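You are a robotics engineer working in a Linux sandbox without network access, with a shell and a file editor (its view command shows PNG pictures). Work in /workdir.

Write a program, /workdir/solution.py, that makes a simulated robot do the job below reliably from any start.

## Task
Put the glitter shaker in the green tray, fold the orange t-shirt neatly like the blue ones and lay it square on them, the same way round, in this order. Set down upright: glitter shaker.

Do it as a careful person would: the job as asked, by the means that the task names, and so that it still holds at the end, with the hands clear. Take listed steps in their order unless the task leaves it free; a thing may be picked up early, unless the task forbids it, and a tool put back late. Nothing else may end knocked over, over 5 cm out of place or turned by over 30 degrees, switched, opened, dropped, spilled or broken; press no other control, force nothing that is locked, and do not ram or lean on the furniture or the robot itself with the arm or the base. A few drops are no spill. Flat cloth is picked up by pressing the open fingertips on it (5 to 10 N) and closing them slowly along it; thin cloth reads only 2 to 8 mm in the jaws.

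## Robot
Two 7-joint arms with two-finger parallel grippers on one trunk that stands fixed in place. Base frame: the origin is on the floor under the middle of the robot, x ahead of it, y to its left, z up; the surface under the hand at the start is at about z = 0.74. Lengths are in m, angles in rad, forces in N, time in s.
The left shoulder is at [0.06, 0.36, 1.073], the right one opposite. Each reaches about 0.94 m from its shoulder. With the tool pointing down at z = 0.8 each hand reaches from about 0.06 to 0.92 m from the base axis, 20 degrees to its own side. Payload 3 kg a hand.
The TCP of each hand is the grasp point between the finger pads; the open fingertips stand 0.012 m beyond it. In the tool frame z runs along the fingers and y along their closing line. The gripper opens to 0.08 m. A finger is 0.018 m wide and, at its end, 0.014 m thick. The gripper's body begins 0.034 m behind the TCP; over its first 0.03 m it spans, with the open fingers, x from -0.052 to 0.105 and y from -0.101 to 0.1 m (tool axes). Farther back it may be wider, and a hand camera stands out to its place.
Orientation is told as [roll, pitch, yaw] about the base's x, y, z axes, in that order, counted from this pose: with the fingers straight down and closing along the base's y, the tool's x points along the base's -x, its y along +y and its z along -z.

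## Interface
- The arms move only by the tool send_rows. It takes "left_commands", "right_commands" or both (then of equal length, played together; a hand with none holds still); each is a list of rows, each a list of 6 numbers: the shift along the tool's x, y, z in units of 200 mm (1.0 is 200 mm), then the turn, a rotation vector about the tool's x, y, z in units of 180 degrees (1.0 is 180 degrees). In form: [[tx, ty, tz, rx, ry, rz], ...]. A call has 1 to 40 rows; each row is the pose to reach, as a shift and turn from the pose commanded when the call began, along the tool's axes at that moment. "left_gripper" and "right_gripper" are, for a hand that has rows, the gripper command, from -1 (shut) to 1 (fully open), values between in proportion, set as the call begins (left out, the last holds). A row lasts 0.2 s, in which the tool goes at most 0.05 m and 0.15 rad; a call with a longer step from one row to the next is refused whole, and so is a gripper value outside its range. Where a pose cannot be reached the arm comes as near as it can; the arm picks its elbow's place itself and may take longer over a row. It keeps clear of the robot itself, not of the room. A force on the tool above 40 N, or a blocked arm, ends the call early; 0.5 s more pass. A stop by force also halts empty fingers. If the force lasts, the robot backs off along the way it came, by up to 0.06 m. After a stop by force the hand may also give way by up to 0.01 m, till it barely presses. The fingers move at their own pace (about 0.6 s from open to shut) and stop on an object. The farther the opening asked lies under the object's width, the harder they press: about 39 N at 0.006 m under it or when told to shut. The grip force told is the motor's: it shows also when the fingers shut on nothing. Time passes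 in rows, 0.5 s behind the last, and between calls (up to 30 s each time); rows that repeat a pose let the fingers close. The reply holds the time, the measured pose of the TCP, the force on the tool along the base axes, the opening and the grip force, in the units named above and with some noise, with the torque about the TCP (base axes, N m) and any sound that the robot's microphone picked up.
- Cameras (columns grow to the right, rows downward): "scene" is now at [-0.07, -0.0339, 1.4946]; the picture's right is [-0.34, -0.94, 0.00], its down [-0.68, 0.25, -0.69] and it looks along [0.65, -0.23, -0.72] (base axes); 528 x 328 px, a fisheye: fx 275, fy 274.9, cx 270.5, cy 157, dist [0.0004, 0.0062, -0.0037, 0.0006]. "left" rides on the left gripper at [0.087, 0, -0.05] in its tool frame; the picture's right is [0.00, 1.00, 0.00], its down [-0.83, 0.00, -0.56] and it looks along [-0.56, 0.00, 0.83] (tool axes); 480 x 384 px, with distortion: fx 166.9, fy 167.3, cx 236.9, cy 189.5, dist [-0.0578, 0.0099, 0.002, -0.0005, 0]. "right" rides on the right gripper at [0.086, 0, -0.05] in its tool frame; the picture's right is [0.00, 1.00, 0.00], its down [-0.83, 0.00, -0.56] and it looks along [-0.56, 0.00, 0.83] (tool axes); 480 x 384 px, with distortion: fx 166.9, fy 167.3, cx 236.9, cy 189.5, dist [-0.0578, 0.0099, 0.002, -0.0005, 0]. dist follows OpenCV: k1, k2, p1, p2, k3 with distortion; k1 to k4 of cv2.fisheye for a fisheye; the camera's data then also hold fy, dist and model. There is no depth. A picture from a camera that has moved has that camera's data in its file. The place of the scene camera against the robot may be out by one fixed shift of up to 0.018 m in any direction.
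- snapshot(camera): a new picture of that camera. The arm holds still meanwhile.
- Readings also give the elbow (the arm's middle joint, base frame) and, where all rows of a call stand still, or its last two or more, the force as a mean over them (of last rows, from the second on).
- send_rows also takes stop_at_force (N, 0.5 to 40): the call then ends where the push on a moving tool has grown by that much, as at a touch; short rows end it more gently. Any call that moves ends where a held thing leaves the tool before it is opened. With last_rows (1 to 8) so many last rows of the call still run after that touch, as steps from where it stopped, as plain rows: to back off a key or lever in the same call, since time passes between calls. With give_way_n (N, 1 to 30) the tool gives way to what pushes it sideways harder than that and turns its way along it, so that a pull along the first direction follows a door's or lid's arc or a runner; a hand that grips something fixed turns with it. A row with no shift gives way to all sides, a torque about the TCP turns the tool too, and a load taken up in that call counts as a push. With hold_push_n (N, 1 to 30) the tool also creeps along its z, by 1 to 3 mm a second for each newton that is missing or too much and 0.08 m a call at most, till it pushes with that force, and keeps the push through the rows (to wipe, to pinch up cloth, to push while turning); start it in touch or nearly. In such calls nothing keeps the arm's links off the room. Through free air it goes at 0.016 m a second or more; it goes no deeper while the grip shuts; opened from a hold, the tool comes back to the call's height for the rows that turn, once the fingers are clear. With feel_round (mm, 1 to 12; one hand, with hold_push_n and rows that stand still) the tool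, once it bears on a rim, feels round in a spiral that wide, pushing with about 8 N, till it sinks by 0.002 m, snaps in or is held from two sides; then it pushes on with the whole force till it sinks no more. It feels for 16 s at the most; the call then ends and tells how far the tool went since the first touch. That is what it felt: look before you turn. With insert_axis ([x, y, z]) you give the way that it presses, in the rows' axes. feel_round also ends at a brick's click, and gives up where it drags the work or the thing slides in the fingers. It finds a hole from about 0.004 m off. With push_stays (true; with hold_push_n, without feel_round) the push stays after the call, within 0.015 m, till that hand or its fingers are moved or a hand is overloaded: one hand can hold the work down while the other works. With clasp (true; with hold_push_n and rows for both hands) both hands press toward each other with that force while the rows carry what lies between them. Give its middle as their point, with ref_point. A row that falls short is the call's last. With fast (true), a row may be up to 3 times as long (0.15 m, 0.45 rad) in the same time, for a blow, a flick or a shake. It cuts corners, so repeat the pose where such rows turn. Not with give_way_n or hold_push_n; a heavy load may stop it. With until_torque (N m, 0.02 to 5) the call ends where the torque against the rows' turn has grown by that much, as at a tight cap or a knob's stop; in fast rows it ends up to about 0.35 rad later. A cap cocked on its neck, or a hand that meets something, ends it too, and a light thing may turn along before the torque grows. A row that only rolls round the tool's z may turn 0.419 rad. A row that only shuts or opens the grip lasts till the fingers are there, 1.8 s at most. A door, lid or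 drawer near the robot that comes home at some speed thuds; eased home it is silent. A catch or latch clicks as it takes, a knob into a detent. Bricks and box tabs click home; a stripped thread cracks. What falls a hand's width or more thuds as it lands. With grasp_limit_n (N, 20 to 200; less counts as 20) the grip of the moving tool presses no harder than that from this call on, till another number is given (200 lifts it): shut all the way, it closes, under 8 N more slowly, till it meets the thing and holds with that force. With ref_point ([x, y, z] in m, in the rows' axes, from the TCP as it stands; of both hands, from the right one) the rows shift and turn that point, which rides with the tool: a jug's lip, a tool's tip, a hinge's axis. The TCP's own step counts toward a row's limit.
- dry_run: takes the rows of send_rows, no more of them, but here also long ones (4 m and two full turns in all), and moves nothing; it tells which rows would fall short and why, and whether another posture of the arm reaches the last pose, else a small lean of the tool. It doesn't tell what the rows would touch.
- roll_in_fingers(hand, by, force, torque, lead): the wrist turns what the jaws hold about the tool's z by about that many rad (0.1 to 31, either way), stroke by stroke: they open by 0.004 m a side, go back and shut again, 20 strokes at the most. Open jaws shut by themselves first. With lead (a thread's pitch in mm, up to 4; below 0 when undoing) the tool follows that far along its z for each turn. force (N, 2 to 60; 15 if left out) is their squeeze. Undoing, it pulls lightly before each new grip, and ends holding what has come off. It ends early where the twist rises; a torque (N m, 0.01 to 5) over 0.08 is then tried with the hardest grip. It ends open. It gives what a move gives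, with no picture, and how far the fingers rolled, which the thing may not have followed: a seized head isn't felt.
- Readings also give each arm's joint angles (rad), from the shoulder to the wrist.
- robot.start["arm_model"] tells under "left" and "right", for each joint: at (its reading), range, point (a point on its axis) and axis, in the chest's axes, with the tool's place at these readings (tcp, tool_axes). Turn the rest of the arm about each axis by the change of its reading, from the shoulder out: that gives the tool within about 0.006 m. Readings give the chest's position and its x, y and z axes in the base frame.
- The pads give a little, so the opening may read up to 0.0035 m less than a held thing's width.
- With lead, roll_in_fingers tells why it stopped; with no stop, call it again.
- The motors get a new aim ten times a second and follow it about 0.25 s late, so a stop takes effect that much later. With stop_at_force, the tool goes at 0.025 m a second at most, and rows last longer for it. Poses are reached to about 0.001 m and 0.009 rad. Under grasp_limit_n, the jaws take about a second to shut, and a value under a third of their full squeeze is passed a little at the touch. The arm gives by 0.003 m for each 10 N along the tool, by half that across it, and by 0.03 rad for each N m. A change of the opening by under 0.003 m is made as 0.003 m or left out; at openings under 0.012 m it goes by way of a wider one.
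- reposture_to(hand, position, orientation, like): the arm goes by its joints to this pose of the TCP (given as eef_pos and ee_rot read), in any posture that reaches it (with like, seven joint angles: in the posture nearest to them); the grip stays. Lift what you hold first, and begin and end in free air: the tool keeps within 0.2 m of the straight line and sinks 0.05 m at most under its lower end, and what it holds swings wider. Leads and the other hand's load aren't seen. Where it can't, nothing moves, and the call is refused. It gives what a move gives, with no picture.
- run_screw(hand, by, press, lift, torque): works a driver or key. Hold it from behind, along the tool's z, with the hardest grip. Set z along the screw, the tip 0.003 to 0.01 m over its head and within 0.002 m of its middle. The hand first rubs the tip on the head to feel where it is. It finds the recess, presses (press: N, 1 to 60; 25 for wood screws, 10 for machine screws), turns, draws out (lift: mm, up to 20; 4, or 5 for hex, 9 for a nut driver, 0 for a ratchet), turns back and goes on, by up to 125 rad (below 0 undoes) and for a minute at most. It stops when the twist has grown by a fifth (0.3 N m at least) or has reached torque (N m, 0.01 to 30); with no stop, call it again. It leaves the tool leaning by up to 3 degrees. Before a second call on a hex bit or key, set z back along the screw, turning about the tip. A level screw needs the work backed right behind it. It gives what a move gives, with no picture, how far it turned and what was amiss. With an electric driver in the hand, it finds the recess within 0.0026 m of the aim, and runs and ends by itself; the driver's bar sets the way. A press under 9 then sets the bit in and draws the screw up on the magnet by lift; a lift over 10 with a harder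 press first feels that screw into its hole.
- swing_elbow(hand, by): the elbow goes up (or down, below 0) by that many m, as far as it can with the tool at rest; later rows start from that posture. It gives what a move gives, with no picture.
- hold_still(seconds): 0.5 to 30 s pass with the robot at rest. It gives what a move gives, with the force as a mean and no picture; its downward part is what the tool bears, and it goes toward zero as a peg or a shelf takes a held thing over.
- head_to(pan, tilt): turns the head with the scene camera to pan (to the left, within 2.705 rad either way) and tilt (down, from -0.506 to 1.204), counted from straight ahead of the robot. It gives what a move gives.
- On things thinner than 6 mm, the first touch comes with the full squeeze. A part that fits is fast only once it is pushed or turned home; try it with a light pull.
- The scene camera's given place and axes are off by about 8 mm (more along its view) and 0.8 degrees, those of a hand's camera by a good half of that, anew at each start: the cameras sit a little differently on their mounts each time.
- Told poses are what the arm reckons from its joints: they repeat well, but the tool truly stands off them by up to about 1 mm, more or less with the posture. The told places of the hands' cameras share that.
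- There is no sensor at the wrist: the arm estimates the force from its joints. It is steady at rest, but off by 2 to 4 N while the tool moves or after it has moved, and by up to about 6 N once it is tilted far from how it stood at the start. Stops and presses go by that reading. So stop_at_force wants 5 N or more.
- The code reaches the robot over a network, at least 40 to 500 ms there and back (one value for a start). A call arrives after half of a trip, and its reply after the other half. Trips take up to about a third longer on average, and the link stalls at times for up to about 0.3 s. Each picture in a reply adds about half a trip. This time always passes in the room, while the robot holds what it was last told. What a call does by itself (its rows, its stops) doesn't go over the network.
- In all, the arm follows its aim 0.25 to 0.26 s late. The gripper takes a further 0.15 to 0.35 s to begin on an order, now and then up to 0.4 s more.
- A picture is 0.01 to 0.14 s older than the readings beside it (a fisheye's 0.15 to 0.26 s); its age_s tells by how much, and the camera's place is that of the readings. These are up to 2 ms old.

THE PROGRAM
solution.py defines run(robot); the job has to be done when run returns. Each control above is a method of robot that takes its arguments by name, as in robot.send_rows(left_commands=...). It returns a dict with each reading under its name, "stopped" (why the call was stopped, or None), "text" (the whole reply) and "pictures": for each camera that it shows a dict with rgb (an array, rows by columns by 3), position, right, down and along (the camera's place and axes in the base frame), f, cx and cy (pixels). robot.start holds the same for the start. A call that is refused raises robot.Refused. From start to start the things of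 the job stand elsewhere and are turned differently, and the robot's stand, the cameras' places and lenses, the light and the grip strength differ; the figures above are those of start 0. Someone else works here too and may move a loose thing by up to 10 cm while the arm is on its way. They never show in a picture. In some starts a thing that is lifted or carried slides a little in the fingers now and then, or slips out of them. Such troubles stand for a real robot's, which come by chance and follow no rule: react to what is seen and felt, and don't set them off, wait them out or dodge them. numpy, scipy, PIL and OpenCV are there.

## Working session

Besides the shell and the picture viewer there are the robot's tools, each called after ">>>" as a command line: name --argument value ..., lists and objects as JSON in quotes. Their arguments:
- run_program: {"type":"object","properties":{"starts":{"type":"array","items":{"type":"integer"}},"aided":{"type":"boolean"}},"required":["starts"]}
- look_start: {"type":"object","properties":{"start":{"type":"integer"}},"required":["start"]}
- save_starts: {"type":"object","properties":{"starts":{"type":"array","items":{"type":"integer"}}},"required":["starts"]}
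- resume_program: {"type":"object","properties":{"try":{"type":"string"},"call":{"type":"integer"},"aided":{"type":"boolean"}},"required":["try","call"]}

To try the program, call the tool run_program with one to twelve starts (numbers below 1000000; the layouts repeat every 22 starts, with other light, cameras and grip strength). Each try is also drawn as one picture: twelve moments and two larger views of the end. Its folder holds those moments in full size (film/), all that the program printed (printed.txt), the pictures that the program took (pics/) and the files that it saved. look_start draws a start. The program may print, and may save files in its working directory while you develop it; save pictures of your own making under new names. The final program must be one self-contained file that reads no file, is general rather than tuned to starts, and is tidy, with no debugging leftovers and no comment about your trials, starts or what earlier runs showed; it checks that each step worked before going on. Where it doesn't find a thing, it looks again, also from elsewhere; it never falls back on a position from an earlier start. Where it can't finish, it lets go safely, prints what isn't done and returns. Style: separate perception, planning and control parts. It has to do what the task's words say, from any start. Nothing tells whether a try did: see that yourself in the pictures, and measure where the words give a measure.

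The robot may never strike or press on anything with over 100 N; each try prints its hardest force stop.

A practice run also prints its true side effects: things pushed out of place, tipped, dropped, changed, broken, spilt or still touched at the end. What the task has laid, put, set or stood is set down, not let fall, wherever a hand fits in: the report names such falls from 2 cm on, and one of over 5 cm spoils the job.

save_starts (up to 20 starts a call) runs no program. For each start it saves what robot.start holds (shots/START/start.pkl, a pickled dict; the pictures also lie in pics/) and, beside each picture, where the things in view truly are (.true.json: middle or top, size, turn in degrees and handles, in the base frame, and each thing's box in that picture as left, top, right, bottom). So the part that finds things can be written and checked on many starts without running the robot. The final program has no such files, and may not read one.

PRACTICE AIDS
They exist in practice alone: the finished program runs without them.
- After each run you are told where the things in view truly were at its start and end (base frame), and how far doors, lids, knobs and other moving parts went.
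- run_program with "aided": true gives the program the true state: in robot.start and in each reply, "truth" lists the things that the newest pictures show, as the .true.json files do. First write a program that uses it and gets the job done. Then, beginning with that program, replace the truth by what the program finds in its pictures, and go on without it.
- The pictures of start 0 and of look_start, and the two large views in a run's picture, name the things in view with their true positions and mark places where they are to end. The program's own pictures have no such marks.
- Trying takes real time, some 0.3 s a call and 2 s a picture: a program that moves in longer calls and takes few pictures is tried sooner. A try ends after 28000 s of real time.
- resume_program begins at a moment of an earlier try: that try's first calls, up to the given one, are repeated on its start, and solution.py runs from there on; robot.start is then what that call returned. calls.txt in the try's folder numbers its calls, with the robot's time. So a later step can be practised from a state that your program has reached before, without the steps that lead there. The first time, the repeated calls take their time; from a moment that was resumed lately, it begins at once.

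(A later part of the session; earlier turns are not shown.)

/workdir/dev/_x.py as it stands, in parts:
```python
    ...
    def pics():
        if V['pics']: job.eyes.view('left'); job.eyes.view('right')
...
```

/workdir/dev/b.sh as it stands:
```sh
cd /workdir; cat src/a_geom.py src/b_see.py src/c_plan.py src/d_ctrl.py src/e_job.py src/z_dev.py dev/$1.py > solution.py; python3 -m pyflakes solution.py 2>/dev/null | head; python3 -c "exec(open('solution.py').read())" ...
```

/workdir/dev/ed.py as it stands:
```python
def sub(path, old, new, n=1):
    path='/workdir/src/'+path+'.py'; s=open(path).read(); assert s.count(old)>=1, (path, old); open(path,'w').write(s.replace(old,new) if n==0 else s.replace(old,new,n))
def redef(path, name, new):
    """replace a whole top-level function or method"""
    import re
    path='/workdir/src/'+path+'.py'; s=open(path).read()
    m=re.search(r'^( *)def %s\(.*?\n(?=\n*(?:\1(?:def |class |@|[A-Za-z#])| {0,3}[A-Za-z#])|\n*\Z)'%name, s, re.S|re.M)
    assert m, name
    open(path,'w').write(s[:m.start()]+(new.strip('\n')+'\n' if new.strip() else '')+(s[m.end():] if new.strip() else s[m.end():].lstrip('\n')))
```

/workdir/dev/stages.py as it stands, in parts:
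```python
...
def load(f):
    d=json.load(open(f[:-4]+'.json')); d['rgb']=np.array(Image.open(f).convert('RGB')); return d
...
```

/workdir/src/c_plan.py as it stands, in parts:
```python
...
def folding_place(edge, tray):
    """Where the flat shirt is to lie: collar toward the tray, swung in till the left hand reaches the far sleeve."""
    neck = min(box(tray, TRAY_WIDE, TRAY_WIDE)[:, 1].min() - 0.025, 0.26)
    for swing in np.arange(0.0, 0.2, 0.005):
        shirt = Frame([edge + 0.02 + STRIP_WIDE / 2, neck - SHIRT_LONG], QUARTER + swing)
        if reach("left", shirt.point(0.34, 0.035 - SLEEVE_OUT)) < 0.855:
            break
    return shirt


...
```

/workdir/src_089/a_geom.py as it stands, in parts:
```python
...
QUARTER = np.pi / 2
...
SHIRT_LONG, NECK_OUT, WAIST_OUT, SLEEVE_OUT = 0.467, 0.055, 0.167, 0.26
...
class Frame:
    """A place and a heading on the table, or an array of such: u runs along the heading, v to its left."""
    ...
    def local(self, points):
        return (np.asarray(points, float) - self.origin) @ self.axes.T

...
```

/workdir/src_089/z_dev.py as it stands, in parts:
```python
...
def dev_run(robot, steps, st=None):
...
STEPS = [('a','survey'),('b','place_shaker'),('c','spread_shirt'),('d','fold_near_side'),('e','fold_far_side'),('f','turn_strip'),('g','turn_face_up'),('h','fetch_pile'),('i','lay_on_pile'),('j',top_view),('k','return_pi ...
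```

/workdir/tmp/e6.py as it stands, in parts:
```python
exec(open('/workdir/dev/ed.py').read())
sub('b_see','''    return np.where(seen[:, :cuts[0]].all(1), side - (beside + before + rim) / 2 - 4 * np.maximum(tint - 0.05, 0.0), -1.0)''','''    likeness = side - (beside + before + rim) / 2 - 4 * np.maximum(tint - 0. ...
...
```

View /workdir/tmp/a.png

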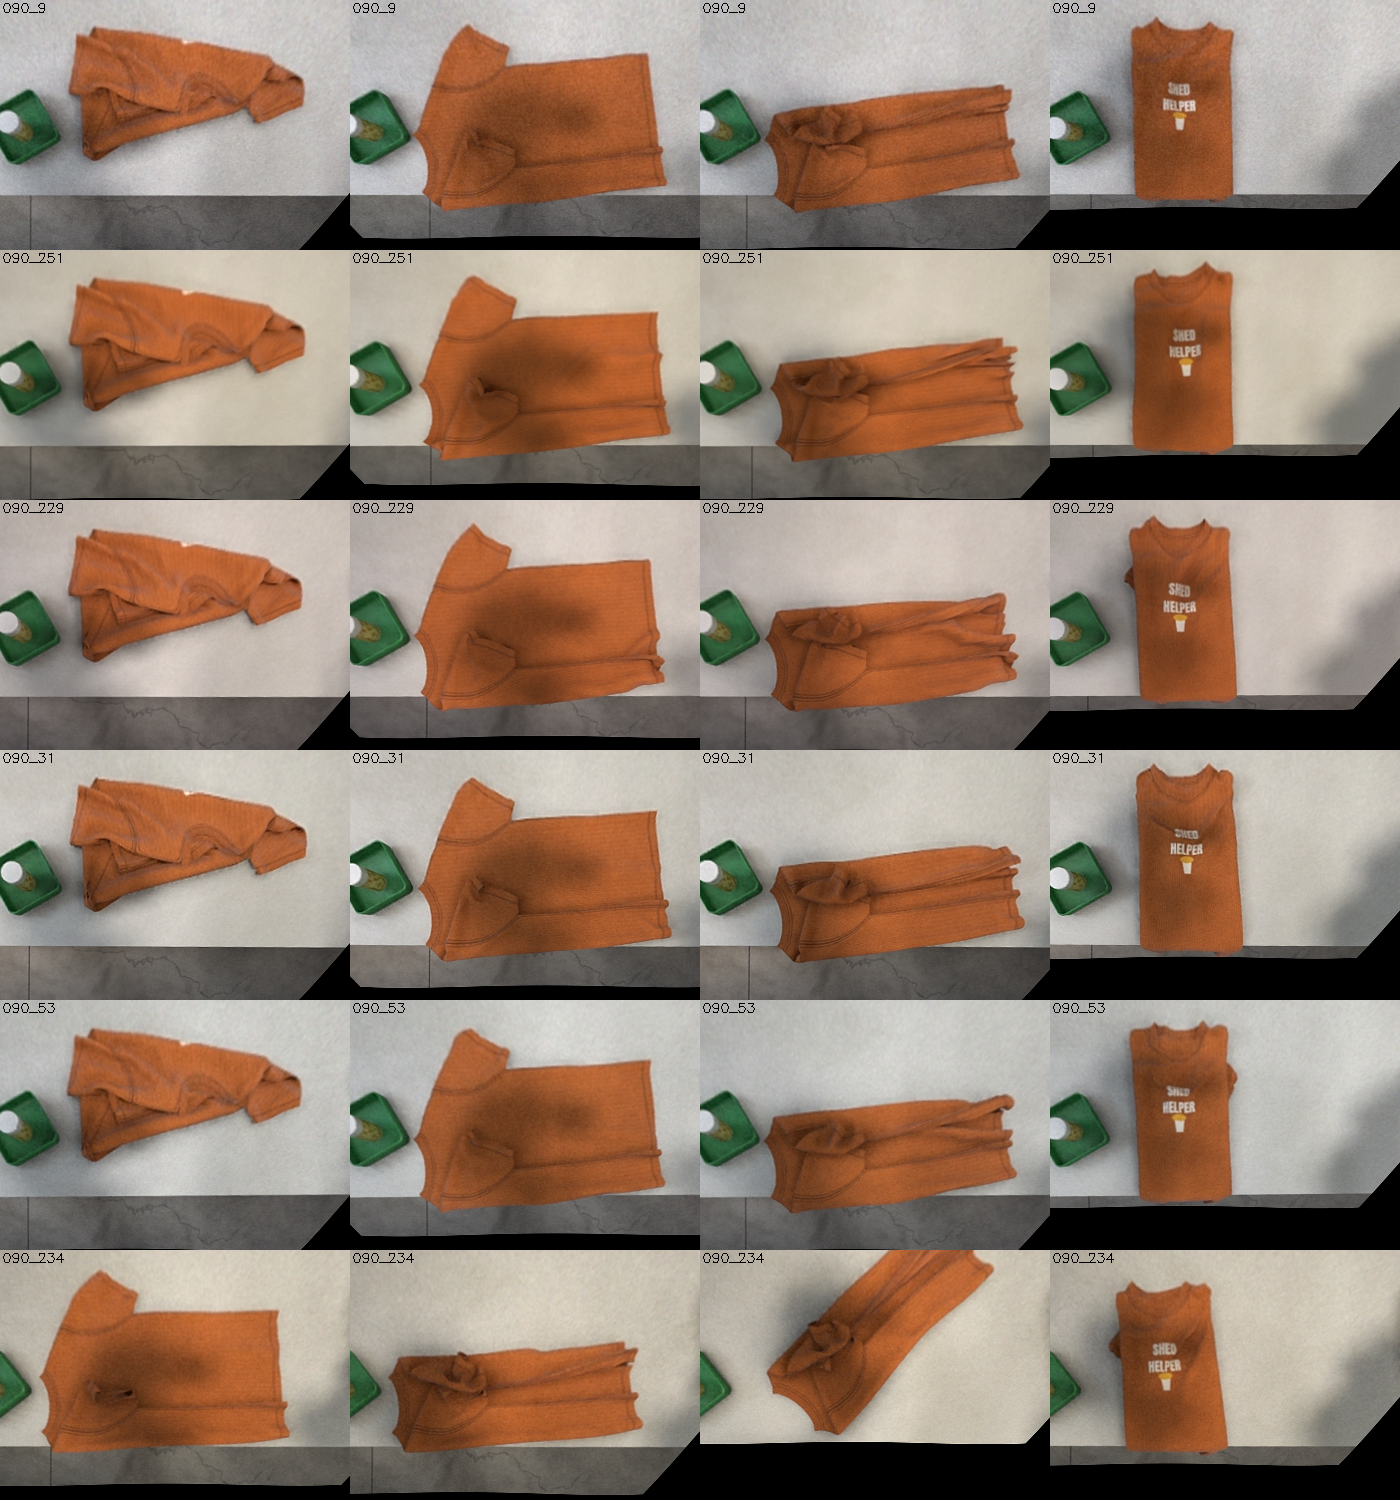

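View /workdir/tmp/b.png

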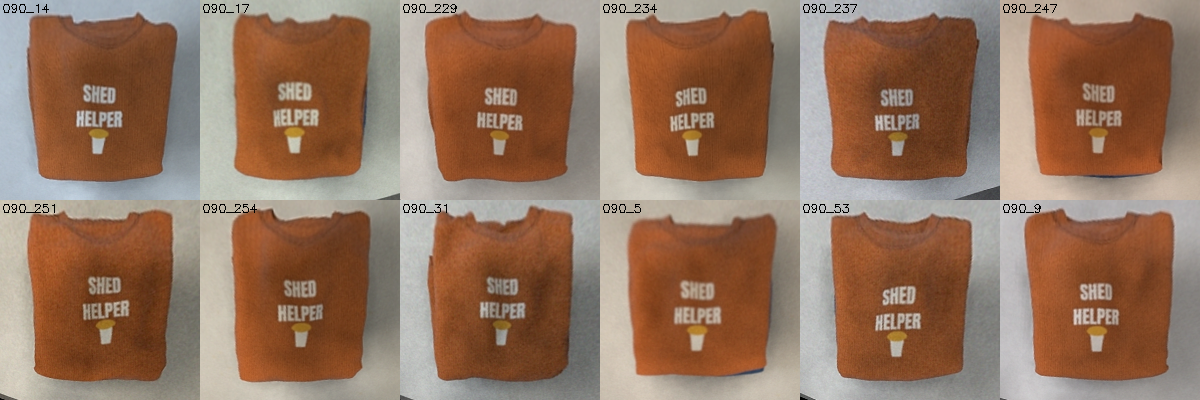

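```bash
cd /workdir && sed -n '/== h/,$p' runs/090_start5/log.txt | cut -c1-330; cat dev/corn.py
```

```text
== h call 103 real 1094
  104 t222 n8 l[0.5783, 0.4003, 1.0193] F[0.7, -0.9, -0.2] w0.0295
  105 t224 n6 r[0.6786, -0.4404, 1.0304] F[2.0, -0.4, 0.7] w0.0304
  106 PIC h0r glitter [0.719, 0.352, 0.77] -170.0 0 | shirt ABCD [[0.564, 0.1, 0.603], [0.566, 0.014, 0.609], [0.758, 0.126, 0.758], [0.764, 0.223, 0.745]] N [0.877, 0.101, 0.749] | folded  [0.832, -0.44, 0.771] -86.0 0 | small t [0.716, 0.352, 0.752] -115.0 0 | folded  [0.844, -0.445, 0.75] -89.0 0
  107 t229 n15 r[0.8469, -0.5825, 0.8268] F[1.2, 0.0, 2.2] w0.08
  108 t232 n7 r[0.8462, -0.583, 0.7659] F[1.0, -0.9, 2.0] w0.08
  109 t245 n27 r[0.8278, -0.2908, 0.7562] F[1.8, -1.1, 0.8] w0.08
  110 t246 n4 r[0.8422, -0.3106, 0.8753] F[1.2, -1.8, 1.4] w0.08
  111 t251 n17 r[0.6897, -0.2096, 1.0297] F[2.2, -1.5, 0.3] w0.08
  112 PIC h1r glitter [0.719, 0.352, 0.77] -170.0 0 | shirt ABCD [[0.564, 0.1, 0.603], [0.566, 0.014, 0.609], [0.758, 0.126, 0.758], [0.764, 0.223, 0.745]] N [0.877, 0.101, 0.749] | folded  [0.752, -0.203, 0.771] -47.0 0 | folded  [0.761, -0.199, 0.75] -49.0 0 | small t [0.716, 0.352, 0.752] -115.0 0
== i call 112 real 1127
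  113 t257 n25 l[0.641, 0.1288, 0.8443] F[-1.3, 0.1, 1.2] w0.0626 r[0.65, 0.0319, 0.8445] F[0.9, -0.8, 1.2] w0.0629
  114 t259 n6 l[0.6421, 0.1282, 0.7584] F[-2.4, 1.2, 11.5] w0.0626 r[0.6515, 0.0324, 0.7586] F[0.8, -1.4, 8.5] w0.0629
  115 t260 n1 l[0.642, 0.128, 0.7585] F[-0.9, 2.5, 9.1] w0.0626 r[0.6512, 0.0324, 0.759] F[1.6, -0.8, 5.7] w0.0629
  116 t266 n1 l[0.6424, 0.1281, 0.7588] F[0.5, 0.5, 8.4] w0.0077 r[0.6518, 0.0324, 0.7591] F[1.3, -1.4, 6.8] w0.0081
  117 t267 n2 l[0.641, 0.1283, 0.7703] F[0.5, 0.8, 0.1] w0.0077 r[0.6508, 0.0321, 0.7708] F[1.2, -0.7, 1.1] w0.0074
  118 t272 n20 l[0.7925, -0.0856, 1.0497] F[1.0, 1.9, -0.3] w0.0077 r[0.8605, -0.1554, 1.0515] F[0.3, -0.2, 1.5] w0.0074
  119 PIC i0l glitter [0.719, 0.352, 0.77] -170.0 0 | shirt ABCD [[0.791, -0.088, 0.824], [0.867, -0.168, 0.819], [0.842, -0.121, 0.872], [0.801, -0.113, 0.859]] N [0.855, -0.118, 0.817] | folded  [0.752, -0.203, 0.771] -47.0 0 | folded  [0.761, -0.199, 0.75] -49.0 0
  120 PIC i1r glitter [0.719, 0.352, 0.77] -170.0 0 | shirt ABCD [[0.792, -0.088, 0.824], [0.868, -0.167, 0.819], [0.842, -0.12, 0.872], [0.802, -0.112, 0.859]] N [0.855, -0.117, 0.817] | folded  [0.752, -0.203, 0.771] -47.0 0 | folded  [0.761, -0.199, 0.75] -49.0 0
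  121 t277 n16 l[0.6441, -0.2232, 0.8051] F[2.3, 0.1, 6.0] w0.0087 r[0.7131, -0.2939, 0.8068] F[1.9, 0.6, 5.3] w0.0084
  122 t279 n1 l[0.6445, -0.2231, 0.8058] F[0.2, 0.1, 0.5] w0.0301 r[0.7133, -0.2943, 0.8077] F[0.7, -0.9, 2.8] w0.0298
  123 t281 n4 l[0.632, -0.2343, 0.8916] F[0.2, 1.0, 1.1] w0.0301 r[0.7005, -0.3041, 0.8952] F[0.3, -0.5, 1.7] w0.0298
  124 t286 n21 l[0.628, -0.1933, 0.8387] F[-0.5, 0.2, 0.3] w0.0121 r[0.7402, -0.312, 0.8413] F[0.4, -0.9, 1.3] w0.0118
  125 t290 n15 l[0.579, 0.4004, 1.0195] F[-0.9, -1.1, -0.1] w0.08 r[0.7402, -0.3122, 0.9211] F[0.6, -2.1, 2.5] w0.08
  126 t294 n18 r[0.6979, -0.1953, 1.0304] F[1.5, -1.3, 0.4] w0.08
  127 PIC i2r glitter [0.719, 0.352, 0.77] -170.0 0 | shirt ABCD [[0.778, -0.084, 0.787], [0.847, -0.184, 0.799], [0.797, -0.154, 0.796], [0.763, -0.13, 0.787]] N [0.836, -0.112, 0.777] | folded  [0.752, -0.203, 0.771] -47.0 0 | folded  [0.761, -0.199, 0.75] -49.0 0 | small t [0.716, 0.352, 0.752] -115.0 0
note misfit 0.012733938099260753
== j call 127 real 1360
  128 t296 n2 l[0.5786, 0.4005, 1.0197] F[-1.3, -1.2, -0.1] w0.08 r[0.7277, -0.1947, 1.0202] F[0.2, -1.2, 0.5] w0.08
  129 PIC j0r glitter [0.719, 0.352, 0.77] -170.0 0 | shirt ABCD [[0.778, -0.084, 0.787], [0.847, -0.184, 0.799], [0.797, -0.154, 0.796], [0.763, -0.13, 0.787]] N [0.836, -0.112, 0.777] | folded  [0.752, -0.203, 0.771] -47.0 0 | folded  [0.761, -0.199, 0.75] -49.0 0 | small t [0.716, 0.352, 0.752] -115.0 0
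bundle [[116, 112], [-117, 100], [-102, -85], [121, -95]] neck [123, 9] top 0.822 home [-71, 232] 41
== k call 129 real 1362
  130 t297 n1 l[0.5789, 0.4006, 1.0194] F[-1.1, -1.3, 0.5] w0.08
  131 t302 n20 r[0.6443, -0.092, 0.8186] F[0.3, -1.0, 0.6] w0.08
  132 t306 n6 r[0.6445, -0.0921, 0.7585] F[0.9, -0.2, 1.3] w0.08
  133 t311 n18 r[0.8339, -0.3186, 0.7612] F[-0.8, -1.0, 1.4] w0.08
  134 t312 n4 r[0.8371, -0.2935, 0.8808] F[1.6, -2.6, -0.5] w0.08
  135 t315 n11 r[0.7719, -0.4341, 1.0308] F[1.8, -0.2, 0.3] w0.08
  136 PIC k0r glitter [0.719, 0.352, 0.77] -170.0 0 | shirt ABCD [[0.927, -0.384, 0.786], [0.888, -0.498, 0.797], [0.882, -0.441, 0.795], [0.88, -0.398, 0.787]] N [0.94, -0.445, 0.775] | folded  [0.816, -0.43, 0.771] -100.0 0 | folded  [0.825, -0.442, 0.75] -102.0 0 | small t [0.716, 0.352, 0.752] -115.0 0
== l call 136 real 1405
  137 t317 n2 l[0.5788, 0.4, 1.0199] F[0.3, -0.3, 0.8] w0.08 r[0.7869, -0.4136, 1.0218] F[0.7, -0.9, 0.8] w0.08
  138 PIC l0r glitter [0.719, 0.352, 0.77] -170.0 0 | shirt ABCD [[0.927, -0.384, 0.786], [0.888, -0.498, 0.797], [0.882, -0.441, 0.795], [0.88, -0.398, 0.787]] N [0.94, -0.445, 0.775] | folded  [0.816, -0.43, 0.771] -100.0 0 | folded  [0.825, -0.442, 0.75] -102.0 0 | small t [0.716, 0.352, 0.752] -115.0 0
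bundle [[-116, 100], [-105, -85], [120, -97], [118, 108]] neck [125, 7] top 0.821 home [-7, 5] -12
== m call 138 real 1407
  139 t319 n3 l[0.6518, 0.3547, 0.9695] F[-0.5, -0.6, 0.6] w0.08
  140 PIC m0l glitter [0.719, 0.352, 0.77] -170.0 0 | shirt ABCD [[0.927, -0.384, 0.786], [0.888, -0.498, 0.797], [0.882, -0.441, 0.795], [0.88, -0.398, 0.787]] N [0.94, -0.445, 0.775] | small t [0.716, 0.352, 0.752] -115.0 0 | folded  [0.816, -0.43, 0.771] -100.0 0 | folded  [0.825, -0.442, 0.75] -102.0 0
  141 PIC m1l glitter [0.719, 0.352, 0.77] -170.0 0 | shirt ABCD [[0.927, -0.384, 0.786], [0.888, -0.498, 0.797], [0.882, -0.441, 0.795], [0.88, -0.398, 0.787]] N [0.94, -0.445, 0.775] | small t [0.716, 0.352, 0.752] -115.0 0 | folded  [0.816, -0.43, 0.771] -100.0 0 | folded  [0.825, -0.442, 0.75] -102.0 0
  142 t322 n4 l[0.5791, 0.4001, 1.0194] F[-0.9, 0.7, -0.9] w0.08 r[0.6199, -0.4392, 1.0204] F[1.3, -0.8, 0.9] w0.08
DONE real 1411
# corn.py RUN ... : true corners and seen outline of the bundle against the true pile, after laying (first top view)
exec(open('/workdir/src/a_geom.py').read()+open('/workdir/src/b_see.py').read())
import glob,re,sys,pickle
for run in sys.argv[1:]:
    R=[]
    for d in sorted(glob.glob('/workdir/runs/%s*'%run)):
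        try: L=open(d+'/log.txt').read()
        except Exception: continue
        b=re.findall(r'^bundle (\[\[.*?\]\]) neck (\[.*?\]) top ([\d.]+)',L,re.M)
        if not b: continue
        c=eval(b[0][0]); n=eval(b[0][1]); far=sorted([p for p in c if p[0]>0],key=lambda p:-p[1]); near=sorted([p for p in c if p[0]<0],key=lambda p:-p[1])
        P=[p for k,p in pickle.load(open(d+'/pics.pkl','rb')).items() if 'pile' in p][0]
        o=Frame(*P['pile']).local(find_bundle(View(P)))*1000
        w=lambda lo,hi:(lambda q:[q.max(),q.min()])(o[(o[:,0]>lo)&(o[:,0]<hi),1])
        r=[near[0][0],near[-1][0],near[0][1],near[-1][1],far[0][0],far[-1][0],far[0][1],far[-1][1],*n,o[:,0].min(),o[:,0].max(),*w(-100,-70),*w(-20,20),*w(55,95),(float(b[0][2])-0.74)*1000]; R.append(r)
        if '-v' in sys.argv: print('%-8s'%d[14:].replace('start',''),' '.join('%5.0f'%x for x in r))
    if R:
        print('%-8s'%run,' '.join('%5s'%x for x in 'fuL fuR fvL fvR suL suR svL svR nu nv u0 u1 foL foR miL miR shL shR top'.split()))
        for nm,f in (('mean',np.mean),('std',np.std),('min',np.min),('max',np.max)): print('%-8s'%nm,' '.join('%5.0f'%x for x in f(R,0)))
```

```bash
cd /workdir && cat > dev/pileerr.py <<'E'
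exec(open('/workdir/src/a_geom.py').read()+open('/workdir/src/b_see.py').read())
import glob,sys,pickle
R=[]
for run in sys.argv[1:]:
    for d in sorted(glob.glob('/workdir/runs/%s*'%run)):
        try: P=pickle.load(open(d+'/pics.pkl','rb')); S=pickle.load(open(d+'/states.pkl','rb'))
        except Exception: continue
        if 'i' not in S: continue
        p=[p for k,p in P.items() if k[0]=='h'][-1]
        blue=sorted([t for t in p['things'] if 'blue' in t['name']],key=lambda t:-t['centre'][2])[0]
        T=Frame(blue['centre'],np.radians(blue['yaw']+90)); E=Frame(*S['i']['job']['pile'][1:])
        e=T.local(E.origin)*1000; sh=np.array(S['i']['shifts']['right'])*1000
        R.append([*e,np.degrees(E.angle-T.angle)])
        print('%-14s %5.1f %5.1f %5.1f  world %s shifts n%d med %s sd %s'%(d[14:],*R[-1],np.round((E.origin-T.origin)*1000),len(sh),np.round(np.median(sh,0),1),np.round(sh.std(0),1)))
print(np.mean(R,0),np.std(R,0))
E
python3 dev/pileerr.py 084 088 090
```

```text
084_start0      -3.7  -1.5  -0.3  world [-3. -3.] shifts n5 med [-1.8  1.2  2.2] sd [0.1 0.1 0.3]
084_start12      0.0  -2.5  -0.6  world [ 2. -2.] shifts n5 med [ 6.  -4.7  1.4] sd [0.3 0.2 0.7]
084_start14     -1.6  -3.8  -0.7  world [ 1. -4.] shifts n5 med [-0.  -1.8  2.6] sd [0.2 0.6 0.5]
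084_start17     -0.1   0.2  -0.0  world [-0.  0.] shifts n5 med [-3.   1.7 -2.7] sd [0.  0.1 0.2]
084_start18     -2.1  -2.3   0.1  world [-1. -3.] shifts n5 med [4.6 3.2 2.2] sd [0.3 0.4 0.8]
084_start2      -0.0  -0.6  -0.3  world [ 0. -1.] shifts n5 med [1.2 2.  7.6] sd [0.  0.1 0.2]
084_start21      3.5  -0.1  -0.0  world [3. 2.] shifts n5 med [ 8.3 -2.2 -8.1] sd [0.1 0.2 0.1]
084_start236    -0.1  -1.4  -0.5  world [ 1. -1.] shifts n5 med [2.2 1.2 3.2] sd [0.  0.1 0.2]
084_start237     1.6  -1.7   0.1  world [ 2. -0.] shifts n5 med [1.9 1.  2.5] sd [0.  0.1 0.2]
084_start238    -1.7  -2.6   0.2  world [-1. -3.] shifts n5 med [ 3.7  2.3 -8.2] sd [0.2 0.3 0.5]
084_start4       1.0   1.0   0.1  world [0. 1.] shifts n5 med [-1.6 -5.5  1.7] sd [0.  0.1 0.2]
084_start8       0.2  -2.1  -0.4  world [ 1. -2.] shifts n5 med [-0.3  1.2 -8.9] sd [0.3 0.2 0.8]
088_start0      -2.9  -1.4   0.5  world [-2. -3.] shifts n5 med [-1.8  1.2  2.3] sd [0.1 0.1 0.2]
088_start14     -1.5  -3.5  -0.3  world [ 1. -4.] shifts n5 med [-0.  -1.8  2.6] sd [0.2 0.5 0.5]
088_start15     -0.4  -2.7  -0.4  world [ 1. -3.] shifts n5 med [-1.  -4.8 -2.7] sd [0.  0.1 0.2]
088_start2      -0.2  -0.6  -0.2  world [ 0. -1.] shifts n5 med [1.2 2.  7.5] sd [0.  0.1 0.2]
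088_start21      1.7   0.2  -0.4  world [1. 1.] shifts n5 med [ 8.3 -2.3 -8.3] sd [0.1 0.1 0.2]
088_start233     1.5  -2.6   0.2  world [ 3. -1.] shifts n5 med [3.7 4.2 0.7] sd [0.2 0.3 0.6]
088_start237     1.3  -1.7   0.4  world [ 2. -1.] shifts n5 med [1.9 1.  2.5] sd [0.  0.1 0.1]
088_start238    -2.6  -2.6  -0.1  world [-1. -3.] shifts n5 med [ 3.5  2.  -9. ] sd [0.2 0.4 0.6]
088_start239     0.0  -2.3   0.6  world [ 1. -2.] shifts n5 med [-0.   1.8  1. ] sd [0.1 0.2 0.3]
088_start3      -1.6  -0.3   0.3  world [-1. -1.] shifts n5 med [-0.4  3.1  4.4] sd [0.2 0.3 0.4]
088_start4      -0.1   0.8   0.3  world [-1.  1.] shifts n5 med [-1.6 -5.5  1.7] sd [0.1 0.  0.2]
088_start8      -0.1  -1.4  -0.3  world [ 0. -1.] shifts n5 med [-0.3  1.1 -9.2] sd [0.3 0.2 0.7]
090_start14     -1.4  -3.8  -0.7  world [ 1. -4.] shifts n5 med [-0.  -1.8  2.6] sd [0.2 0.5 0.4]
090_start17      0.1   0.1  -0.4  world [0. 0.] shifts n5 med [-3.   1.7 -2.7] sd [0.  0.1 0.2]
090_start229    -1.6   2.6   0.6  world [-2.  2.] shifts n5 med [ 0.9  4.5 -9. ] sd [0.  0.1 0.1]
090_start234    -2.6  -2.4   0.3  world [-0. -4.] shifts n5 med [  1.9   1.  -11.4] sd [0.2 0.6 0.7]
090_start237     0.5  -1.9   0.6  world [ 2. -1.] shifts n5 med [1.9 0.9 2.2] sd [0.  0.1 0.2]
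090_start247     1.0  -1.7   0.3  world [ 2. -1.] shifts n5 med [  2.8  -6.4 -10.8] sd [0.2 0.5 0.7]
090_start251    -1.7   0.6   0.5  world [-2. -0.] shifts n5 med [-3.7  0.8  0.8] sd [0.1 0.  0.1]
090_start254    -0.2  -1.0   0.1  world [ 0. -1.] shifts n5 med [-2.9  2.5  4.2] sd [0.2 0.1 0.3]
090_start31     -2.1  -0.6  -1.0  world [-2. -1.] shifts n5 med [-1.3  2.2 -2.4] sd [0.2 0.2 0.1]
090_start5       2.7   8.9   0.1  world [-4.  8.] shifts n5 med [ 1.5 -2.   4.3] sd [0.3 0.4 0.7]
090_start53     -2.1  -0.9  -0.1  world [-1. -2.] shifts n5 med [-1.8  3.2 -2.4] sd [0.  0.  0.1]
090_start9      -2.2  -1.1  -0.4  world [-2. -2.] shifts n5 med [ 1.3 -1.7  1.2] sd [0.1 0.  0.1]
[-0.48146963 -1.02116543 -0.04864532] [1.61959916 2.18271598 0.40065002]
```

```bash
cd /workdir && python3 - <<'E'
exec(open('/workdir/dev/ed.py').read())
sub('c_plan','''neck - SHIRT_LONG], QUARTER + swing)''','''neck - SHIRT_LONG - swing * NECK_OUT], QUARTER + swing)''')
E
cat > dev/t29.py <<'E'
def run(robot):
    dev_run(robot, STEPS[:2])
E
bash dev/b.sh t29
```

```text
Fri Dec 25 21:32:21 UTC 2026
```

>>> run_program --starts '[500,501,502,503,504,505,506,507,508,509,510,511]' --aided true

```text
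start 500: the program ran to its end; ended at 29 s after 18 calls; force stops 0; side effects: none; picture: runs/091_start500/film.png
truly, at the start (base frame, m): glitter shaker middle [0.596, -0.2, 0.766], turned 52.0 degrees; green tray top [0.792, 0.428, 0.744], turned -126.0 degrees; orange t-shirt middle [0.759, 0.162, 0.75], its own corners (two of the hem, then the upper outer ends) [[0.693, 0.254, 0.767], [0.674, 0.213, 0.742], [0.753, 0.347, 0.758], [0.739, -0.11, 0.741]], the middle of its top edge [0.732, 0.081, 0.772], 42% lying open
truly, at the end (base frame, m): glitter shaker middle [0.783, 0.427, 0.77], turned 52.0 degrees; green tray top [0.792, 0.428, 0.744], turned -126.0 degrees; orange t-shirt middle [0.759, 0.162, 0.75], its own corners (two of the hem, then the upper outer ends) [[0.693, 0.254, 0.767], [0.674, 0.213, 0.742], [0.753, 0.347, 0.758], [0.739, -0.11, 0.741]], the middle of its top edge [0.732, 0.081, 0.772], 42% lying open; small tray middle [0.792, 0.428, 0.752], turned -126.0 degrees; folded blue t-shirt middle [0.778, -0.389, 0.771], turned -104.0 degrees; folded blue t-shirt middle [0.786, -0.402, 0.75], turned -106.0 degrees
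DONE

start 501: the program ran to its end; ended at 49 s after 28 calls; force stops 0; side effects: none; picture: runs/091_start501/film.png
truly, at the start (base frame, m): glitter shaker middle [0.695, -0.235, 0.766], turned 15.0 degrees; green tray top [0.652, 0.351, 0.744], turned -92.0 degrees; orange t-shirt middle [0.754, 0.089, 0.75], its own corners (two of the hem, then the upper outer ends) [[0.694, 0.186, 0.767], [0.672, 0.146, 0.742], [0.761, 0.274, 0.758], [0.714, -0.18, 0.741]], the middle of its top edge [0.72, 0.01, 0.772], 42% lying open; small tray middle [0.652, 0.351, 0.752], turned -92.0 degrees
truly, at the end (base frame, m): glitter shaker middle [0.648, 0.351, 0.77], turned -29.0 degrees; green tray top [0.652, 0.351, 0.744], turned -92.0 degrees; orange t-shirt middle [0.754, 0.089, 0.75], its own corners (two of the hem, then the upper outer ends) [[0.694, 0.186, 0.767], [0.672, 0.146, 0.742], [0.761, 0.274, 0.758], [0.714, -0.18, 0.741]], the middle of its top edge [0.72, 0.01, 0.772], 42% lying open; small tray middle [0.652, 0.351, 0.752], turned -92.0 degrees; folded blue t-shirt middle [0.757, -0.425, 0.771], turned -104.0 degrees; folded blue t-shirt middle [0.764, -0.438, 0.75], turned -106.0 degrees
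DONE

start 502: the program ran to its end; ended at 49 s after 28 calls; force stops 0; side effects: none; picture: runs/091_start502/film.png
truly, at the start (base frame, m): glitter shaker middle [0.729, -0.305, 0.766], turned -120.0 degrees; green tray top [0.743, 0.315, 0.744], turned -118.0 degrees; orange t-shirt middle [0.704, 0.048, 0.75], its own corners (two of the hem, then the upper outer ends) [[0.648, 0.146, 0.767], [0.624, 0.108, 0.742], [0.718, 0.232, 0.758], [0.653, -0.22, 0.741]], the middle of its top edge [0.667, -0.03, 0.772], 42% lying open; folded blue t-shirt middle [0.684, -0.468, 0.771], turned -96.0 degrees; small tray middle [0.743, 0.315, 0.752], turned -118.0 degrees; folded blue t-shirt middle [0.693, -0.482, 0.75], turned -99.0 degrees
truly, at the end (base frame, m): glitter shaker middle [0.738, 0.315, 0.77], turned -147.0 degrees; green tray top [0.743, 0.315, 0.744], turned -118.0 degrees; orange t-shirt middle [0.704, 0.048, 0.75], its own corners (two of the hem, then the upper outer ends) [[0.648, 0.146, 0.767], [0.624, 0.108, 0.742], [0.718, 0.232, 0.758], [0.653, -0.22, 0.741]], the middle of its top edge [0.667, -0.03, 0.772], 42% lying open; small tray middle [0.743, 0.315, 0.752], turned -118.0 degrees; folded blue t-shirt middle [0.684, -0.468, 0.771], turned -96.0 degrees; folded blue t-shirt middle [0.693, -0.482, 0.75], turned -99.0 degrees
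DONE

start 503: the program ran to its end; ended at 47 s after 28 calls; force stops 0; side effects: none; picture: runs/091_start503/film.png
truly, at the start (base frame, m): glitter shaker middle [0.66, -0.283, 0.766], turned 158.0 degrees; green tray top [0.773, 0.348, 0.744], turned -77.0 degrees; orange t-shirt middle [0.781, 0.059, 0.75], its own corners (two of the hem, then the upper outer ends) [[0.717, 0.152, 0.767], [0.696, 0.111, 0.742], [0.779, 0.243, 0.758], [0.755, -0.212, 0.741]], the middle of its top edge [0.752, -0.022, 0.772], 42% lying open; small tray middle [0.773, 0.348, 0.752], turned -77.0 degrees; folded blue t-shirt middle [0.737, -0.477, 0.771], turned -113.0 degrees
truly, at the end (base frame, m): glitter shaker middle [0.77, 0.346, 0.77], turned 158.0 degrees; green tray top [0.773, 0.348, 0.744], turned -77.0 degrees; orange t-shirt middle [0.781, 0.059, 0.75], its own corners (two of the hem, then the upper outer ends) [[0.717, 0.152, 0.767], [0.696, 0.111, 0.742], [0.779, 0.243, 0.758], [0.755, -0.212, 0.741]], the middle of its top edge [0.752, -0.022, 0.772], 42% lying open; small tray middle [0.773, 0.348, 0.752], turned -77.0 degrees; folded blue t-shirt middle [0.737, -0.477, 0.771], turned -113.0 degrees; folded blue t-shirt middle [0.743, -0.485, 0.75], turned -115.0 degrees
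DONE

start 504: the program ran to its end; ended at 45 s after 28 calls; force stops 0; side effects: none; picture: runs/091_start504/film.png
truly, at the start (base frame, m): glitter shaker middle [0.631, -0.247, 0.766], turned 143.0 degrees; green tray top [0.761, 0.285, 0.744], turned -55.0 degrees; orange t-shirt middle [0.688, 0.012, 0.75], its own corners (two of the hem, then the upper outer ends) [[0.617, 0.1, 0.767], [0.599, 0.058, 0.742], [0.672, 0.195, 0.758], [0.682, -0.261, 0.741]], the middle of its top edge [0.665, -0.071, 0.772], 42% lying open; small tray middle [0.761, 0.285, 0.752], turned -55.0 degrees; folded blue t-shirt middle [0.706, -0.526, 0.771], turned -111.0 degrees; folded blue t-shirt middle [0.712, -0.535, 0.75], turned -113.0 degrees
truly, at the end (base frame, m): glitter shaker middle [0.754, 0.288, 0.77], turned 115.0 degrees; green tray top [0.761, 0.285, 0.744], turned -55.0 degrees; orange t-shirt middle [0.688, 0.012, 0.75], its own corners (two of the hem, then the upper outer ends) [[0.617, 0.1, 0.767], [0.599, 0.058, 0.742], [0.672, 0.195, 0.758], [0.682, -0.261, 0.741]], the middle of its top edge [0.665, -0.071, 0.772], 42% lying open; small tray middle [0.761, 0.285, 0.752], turned -55.0 degrees; folded blue t-shirt middle [0.706, -0.526, 0.771], turned -111.0 degrees; folded blue t-shirt middle [0.712, -0.535, 0.75], turned -113.0 degrees
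DONE

start 505: the program ran to its end; ended at 54 s after 28 calls; force stops 0; side effects: none; picture: runs/091_start505/film.png
truly, at the start (base frame, m): glitter shaker middle [0.656, -0.312, 0.766], turned -108.0 degrees; green tray top [0.818, 0.237, 0.744], turned -81.0 degrees; orange t-shirt middle [0.74, -0.038, 0.75], its own corners (two of the hem, then the upper outer ends) [[0.675, 0.055, 0.767], [0.655, 0.014, 0.742], [0.737, 0.146, 0.758], [0.715, -0.309, 0.741]], the middle of its top edge [0.711, -0.119, 0.772], 42% lying open; small tray middle [0.818, 0.237, 0.752], turned -81.0 degrees
truly, at the end (base frame, m): glitter shaker middle [0.816, 0.24, 0.77], turned -126.0 degrees; green tray top [0.818, 0.237, 0.744], turned -81.0 degrees; orange t-shirt middle [0.74, -0.038, 0.75], its own corners (two of the hem, then the upper outer ends) [[0.675, 0.055, 0.767], [0.655, 0.014, 0.742], [0.737, 0.146, 0.758], [0.715, -0.309, 0.741]], the middle of its top edge [0.711, -0.119, 0.772], 42% lying open; small tray middle [0.818, 0.237, 0.752], turned -81.0 degrees; folded blue t-shirt middle [0.786, -0.478, 0.771], turned -91.0 degrees; folded blue t-shirt middle [0.796, -0.488, 0.75], turned -94.0 degrees
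DONE

start 506: the program ran to its end; ended at 44 s after 28 calls; force stops 0; side effects: none; picture: runs/091_start506/film.png
truly, at the start (base frame, m): glitter shaker middle [0.706, -0.282, 0.766], turned 119.0 degrees; green tray top [0.74, 0.353, 0.744], turned -93.0 degrees; orange t-shirt middle [0.704, 0.06, 0.75], its own corners (two of the hem, then the upper outer ends) [[0.644, 0.157, 0.767], [0.622, 0.117, 0.742], [0.71, 0.245, 0.758], [0.664, -0.209, 0.741]], the middle of its top edge [0.67, -0.019, 0.772], 42% lying open; small tray middle [0.74, 0.353, 0.752], turned -93.0 degrees; folded blue t-shirt middle [0.719, -0.49, 0.771], turned -92.0 degrees; folded blue t-shirt middle [0.728, -0.501, 0.75], turned -95.0 degrees
truly, at the end (base frame, m): glitter shaker middle [0.731, 0.354, 0.77], turned 147.0 degrees; green tray top [0.74, 0.353, 0.744], turned -93.0 degrees; orange t-shirt middle [0.704, 0.06, 0.75], its own corners (two of the hem, then the upper outer ends) [[0.644, 0.157, 0.767], [0.622, 0.117, 0.742], [0.71, 0.245, 0.758], [0.664, -0.209, 0.741]], the middle of its top edge [0.67, -0.019, 0.772], 42% lying open; small tray middle [0.74, 0.353, 0.752], turned -93.0 degrees; folded blue t-shirt middle [0.719, -0.49, 0.771], turned -92.0 degrees; folded blue t-shirt middle [0.728, -0.501, 0.75], turned -95.0 degrees
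DONE

start 507: the program ran to its end; ended at 29 s after 18 calls; force stops 0; side effects: none; picture: runs/091_start507/film.png
truly, at the start (base frame, m): glitter shaker middle [0.626, -0.147, 0.766], turned 40.0 degrees; green tray top [0.696, 0.459, 0.744], turned -90.0 degrees; orange t-shirt middle [0.681, 0.139, 0.75], its own corners (two of the hem, then the upper outer ends) [[0.613, 0.23, 0.767], [0.594, 0.188, 0.742], [0.671, 0.324, 0.757], [0.665, -0.133, 0.741]], the middle of its top edge [0.654, 0.058, 0.772], 42% lying open; small tray middle [0.696, 0.459, 0.752], turned -90.0 degrees; folded blue t-shirt middle [0.697, -0.363, 0.771], turned -82.0 degrees; folded blue t-shirt middle [0.711, -0.364, 0.75], turned -85.0 degrees
truly, at the end (base frame, m): glitter shaker middle [0.691, 0.458, 0.77], turned 11.0 degrees; green tray top [0.696, 0.459, 0.744], turned -90.0 degrees; orange t-shirt middle [0.681, 0.139, 0.75], its own corners (two of the hem, then the upper outer ends) [[0.613, 0.23, 0.767], [0.594, 0.188, 0.742], [0.671, 0.324, 0.757], [0.665, -0.133, 0.741]], the middle of its top edge [0.654, 0.058, 0.772], 42% lying open; small tray middle [0.696, 0.459, 0.752], turned -90.0 degrees; folded blue t-shirt middle [0.697, -0.363, 0.771], turned -82.0 degrees; folded blue t-shirt middle [0.711, -0.364, 0.75], turned -85.0 degrees
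DONE

start 508: the program ran to its end; ended at 33 s after 21 calls; force stops 0; side effects: none; picture: runs/091_start508/film.png
truly, at the start (base frame, m): glitter shaker middle [0.601, -0.095, 0.766], turned 126.0 degrees; green tray top [0.816, 0.404, 0.744], turned -93.0 degrees; orange t-shirt middle [0.703, 0.163, 0.75], its own corners (two of the hem, then the upper outer ends) [[0.64, 0.257, 0.767], [0.619, 0.216, 0.742], [0.704, 0.347, 0.758], [0.672, -0.108, 0.741]], the middle of its top edge [0.672, 0.083, 0.772], 42% lying open; folded blue t-shirt middle [0.715, -0.383, 0.771], turned -82.0 degrees; folded blue t-shirt middle [0.728, -0.383, 0.75], turned -84.0 degrees
truly, at the end (base frame, m): glitter shaker middle [0.811, 0.404, 0.77], turned 126.0 degrees; green tray top [0.816, 0.404, 0.744], turned -93.0 degrees; orange t-shirt middle [0.703, 0.163, 0.75], its own corners (two of the hem, then the upper outer ends) [[0.64, 0.257, 0.767], [0.619, 0.216, 0.742], [0.704, 0.347, 0.758], [0.672, -0.108, 0.741]], the middle of its top edge [0.672, 0.083, 0.772], 42% lying open; small tray middle [0.816, 0.404, 0.752], turned -93.0 degrees; folded blue t-shirt middle [0.715, -0.383, 0.771], turned -82.0 degrees; folded blue t-shirt middle [0.728, -0.383, 0.75], turned -84.0 degrees
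DONE

start 509: the program ran to its end; ended at 45 s after 28 calls; force stops 0; side effects: none; picture: runs/091_start509/film.png
truly, at the start (base frame, m): glitter shaker middle [0.651, -0.239, 0.766], turned -115.0 degrees; green tray top [0.706, 0.353, 0.744], turned -100.0 degrees; orange t-shirt middle [0.744, 0.058, 0.75], its own corners (two of the hem, then the upper outer ends) [[0.685, 0.155, 0.767], [0.662, 0.115, 0.742], [0.752, 0.243, 0.758], [0.703, -0.211, 0.741]], the middle of its top edge [0.71, -0.021, 0.772], 42% lying open; small tray middle [0.706, 0.353, 0.752], turned -100.0 degrees; folded blue t-shirt middle [0.81, -0.46, 0.771], turned -93.0 degrees; folded blue t-shirt middle [0.819, -0.471, 0.75], turned -95.0 degrees
truly, at the end (base frame, m): glitter shaker middle [0.7, 0.353, 0.77], turned -129.0 degrees; green tray top [0.706, 0.353, 0.744], turned -100.0 degrees; orange t-shirt middle [0.744, 0.058, 0.75], its own corners (two of the hem, then the upper outer ends) [[0.685, 0.155, 0.767], [0.662, 0.115, 0.742], [0.752, 0.243, 0.758], [0.703, -0.211, 0.741]], the middle of its top edge [0.71, -0.021, 0.772], 42% lying open; small tray middle [0.706, 0.353, 0.752], turned -100.0 degrees; folded blue t-shirt middle [0.81, -0.46, 0.771], turned -93.0 degrees; folded blue t-shirt middle [0.819, -0.471, 0.75], turned -95.0 degrees
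DONE

start 510: the program ran to its end; ended at 29 s after 18 calls; force stops 0; side effects: none; picture: runs/091_start510/film.png
truly, at the start (base frame, m): glitter shaker middle [0.614, -0.151, 0.766], turned -164.0 degrees; green tray top [0.773, 0.347, 0.744], turned -77.0 degrees; orange t-shirt middle [0.79, 0.103, 0.75], its own corners (two of the hem, then the upper outer ends) [[0.739, 0.204, 0.767], [0.713, 0.166, 0.742], [0.813, 0.286, 0.758], [0.728, -0.162, 0.741]], the middle of its top edge [0.75, 0.027, 0.772], 42% lying open; small tray middle [0.773, 0.347, 0.752], turned -77.0 degrees; folded blue t-shirt middle [0.77, -0.452, 0.771], turned -61.0 degrees
truly, at the end (base frame, m): glitter shaker middle [0.767, 0.345, 0.77], turned -165.0 degrees; green tray top [0.773, 0.347, 0.744], turned -77.0 degrees; orange t-shirt middle [0.79, 0.103, 0.75], its own corners (two of the hem, then the upper outer ends) [[0.739, 0.204, 0.767], [0.713, 0.166, 0.742], [0.813, 0.286, 0.758], [0.728, -0.162, 0.741]], the middle of its top edge [0.75, 0.027, 0.772], 42% lying open; small tray middle [0.773, 0.347, 0.752], turned -77.0 degrees; folded blue t-shirt middle [0.77, -0.452, 0.771], turned -61.0 degrees; folded blue t-shirt middle [0.782, -0.453, 0.75], turned -64.0 degrees
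DONE

start 511: the program ran to its end; ended at 46 s after 28 calls; force stops 0; side effects: none; picture: runs/091_start511/film.png
truly, at the start (base frame, m): glitter shaker middle [0.62, -0.21, 0.766], turned -159.0 degrees; green tray top [0.716, 0.352, 0.744], turned -115.0 degrees; orange t-shirt middle [0.713, 0.041, 0.75], its own corners (two of the hem, then the upper outer ends) [[0.647, 0.133, 0.767], [0.627, 0.091, 0.742], [0.706, 0.226, 0.758], [0.694, -0.231, 0.741]], the middle of its top edge [0.686, -0.04, 0.772], 42% lying open; small tray middle [0.716, 0.352, 0.752], turned -115.0 degrees
truly, at the end (base frame, m): glitter shaker middle [0.714, 0.354, 0.77], turned -173.0 degrees; green tray top [0.716, 0.352, 0.744], turned -115.0 degrees; orange t-shirt middle [0.713, 0.041, 0.75], its own corners (two of the hem, then the upper outer ends) [[0.647, 0.133, 0.767], [0.627, 0.091, 0.742], [0.706, 0.226, 0.758], [0.694, -0.231, 0.741]], the middle of its top edge [0.686, -0.04, 0.772], 42% lying open; small tray middle [0.716, 0.352, 0.752], turned -115.0 degrees; folded blue t-shirt middle [0.832, -0.44, 0.771], turned -86.0 degrees; folded blue t-shirt middle [0.844, -0.445, 0.75], turned -89.0 degrees
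DONE
```

```bash
cd /workdir && cat runs/091_start509/log.txt | cut -c1-170; head -5 runs/089_start244/calls.txt | cut -c1-300
```

```text
== a call 1 real 1
  2 t3 n6 l[0.5803, 0.4004, 1.0195] F[0.3, 0.2, 0.7] w0.08 r[0.6191, -0.4404, 1.0196] F[0.7, 1.2, -1.4] w0.08
  3 PIC a0l glitter [0.651, -0.239, 0.766] -115.0 0 | shirt ABCD [[0.685, 0.155, 0.767], [0.662, 0.115, 0.742], [0.752, 0.243, 0.758], [0.703, -0.211, 0.741]] N [0.71, -0
  4 PIC a1r glitter [0.651, -0.239, 0.766] -115.0 0 | shirt ABCD [[0.685, 0.155, 0.767], [0.662, 0.115, 0.742], [0.752, 0.243, 0.758], [0.703, -0.211, 0.741]] N [0.71, -0
== b call 4 real 4
  5 PIC b0r glitter [0.651, -0.239, 0.766] -115.0 0 | shirt ABCD [[0.685, 0.155, 0.767], [0.662, 0.115, 0.742], [0.752, 0.243, 0.758], [0.703, -0.211, 0.741]] N [0.71, -0
  6 t5 n1 l[0.5802, 0.4002, 1.0197] F[0.3, 0.1, 0.7] w0.08
  7 t7 n8 r[0.6496, -0.237, 0.8485] F[0.2, 0.2, -0.9] w0.08
  8 PIC b1r glitter [0.651, -0.239, 0.766] -115.0 0 | shirt ABCD [[0.685, 0.155, 0.767], [0.662, 0.115, 0.742], [0.752, 0.243, 0.758], [0.703, -0.211, 0.741]] N [0.71, -0
  9 t8 n2 r[0.6519, -0.2377, 0.8112] F[1.3, -0.6, -0.5] w0.08
  10 t11 n10 r[0.652, -0.238, 0.7659] F[0.9, -0.2, 0.3] w0.08
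  11 t14 n1 r[0.6517, -0.2379, 0.766] F[1.2, -0.3, 0.0] w0.0352
  12 t15 n5 r[0.599, -0.2098, 0.8013] F[0.0, -0.1, -1.1] w0.0352
  13 t18 n11 r[0.6001, -0.21, 0.7663] F[0.1, 0.1, -0.3] w0.0352
  >> stopped in row 11 (right hand): the force on the tool changed by as much as was asked; the commanded pose now lies on the row's line, as far along as the tool got
  14 t19 n1 r[0.5989, -0.21, 0.766] F[0.2, 0.9, -0.4] w0.0582
  15 t21 n5 r[0.5987, -0.2103, 0.8758] F[0.6, 0.5, -1.6] w0.0582
  16 t23 n6 r[0.6184, -0.4412, 1.0195] F[1.2, 1.2, -2.0] w0.0582
  17 t26 n16 l[0.5989, -0.2099, 0.849] F[0.8, 1.3, 0.6] w0.08
  18 PIC b2l glitter [0.598, -0.211, 0.766] -129.0 0 | shirt ABCD [[0.685, 0.155, 0.767], [0.662, 0.115, 0.742], [0.752, 0.243, 0.758], [0.703, -0.211, 0.741]] N [0.71, -
  19 t28 n2 l[0.5991, -0.2084, 0.8112] F[0.4, -0.7, 0.4] w0.08
  20 t30 n10 l[0.5982, -0.2086, 0.7656] F[0.3, 1.0, 0.3] w0.08
  21 t32 n1 l[0.5982, -0.2085, 0.7656] F[0.3, 1.1, 0.2] w0.0352
  22 t37 n16 l[0.7, 0.3544, 0.8049] F[-0.9, 1.0, 0.8] w0.0352
  23 t40 n11 l[0.7012, 0.3534, 0.7696] F[-0.1, 0.0, 1.1] w0.0352
  >> stopped in row 11 (left hand): the force on the tool changed by as much as was asked; the commanded pose now lies on the row's line, as far along as the tool got
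  24 t42 n1 l[0.7, 0.3543, 0.7695] F[0.4, 0.6, 1.1] w0.0582
  25 t44 n5 l[0.6998, 0.3553, 0.8794] F[-0.6, 2.4, -0.9] w0.0582
  26 t45 n3 l[0.6369, 0.3559, 0.9692] F[0.1, 2.0, -0.8] w0.08
  27 PIC b3l glitter [0.7, 0.353, 0.77] -129.0 0 | shirt ABCD [[0.685, 0.155, 0.767], [0.662, 0.115, 0.742], [0.752, 0.243, 0.758], [0.703, -0.211, 0.741]] N [0.71, -0.02
  28 PIC b4l glitter [0.7, 0.353, 0.77] -129.0 0 | shirt ABCD [[0.685, 0.155, 0.767], [0.662, 0.115, 0.742], [0.752, 0.243, 0.758], [0.703, -0.211, 0.741]] N [0.71, -0.02
DONE real 39
1 2.0 s send_rows
2 2.5 s snapshot
3 3.3 s snapshot
4 4.0 s snapshot
5 6.0 s send_rows
```

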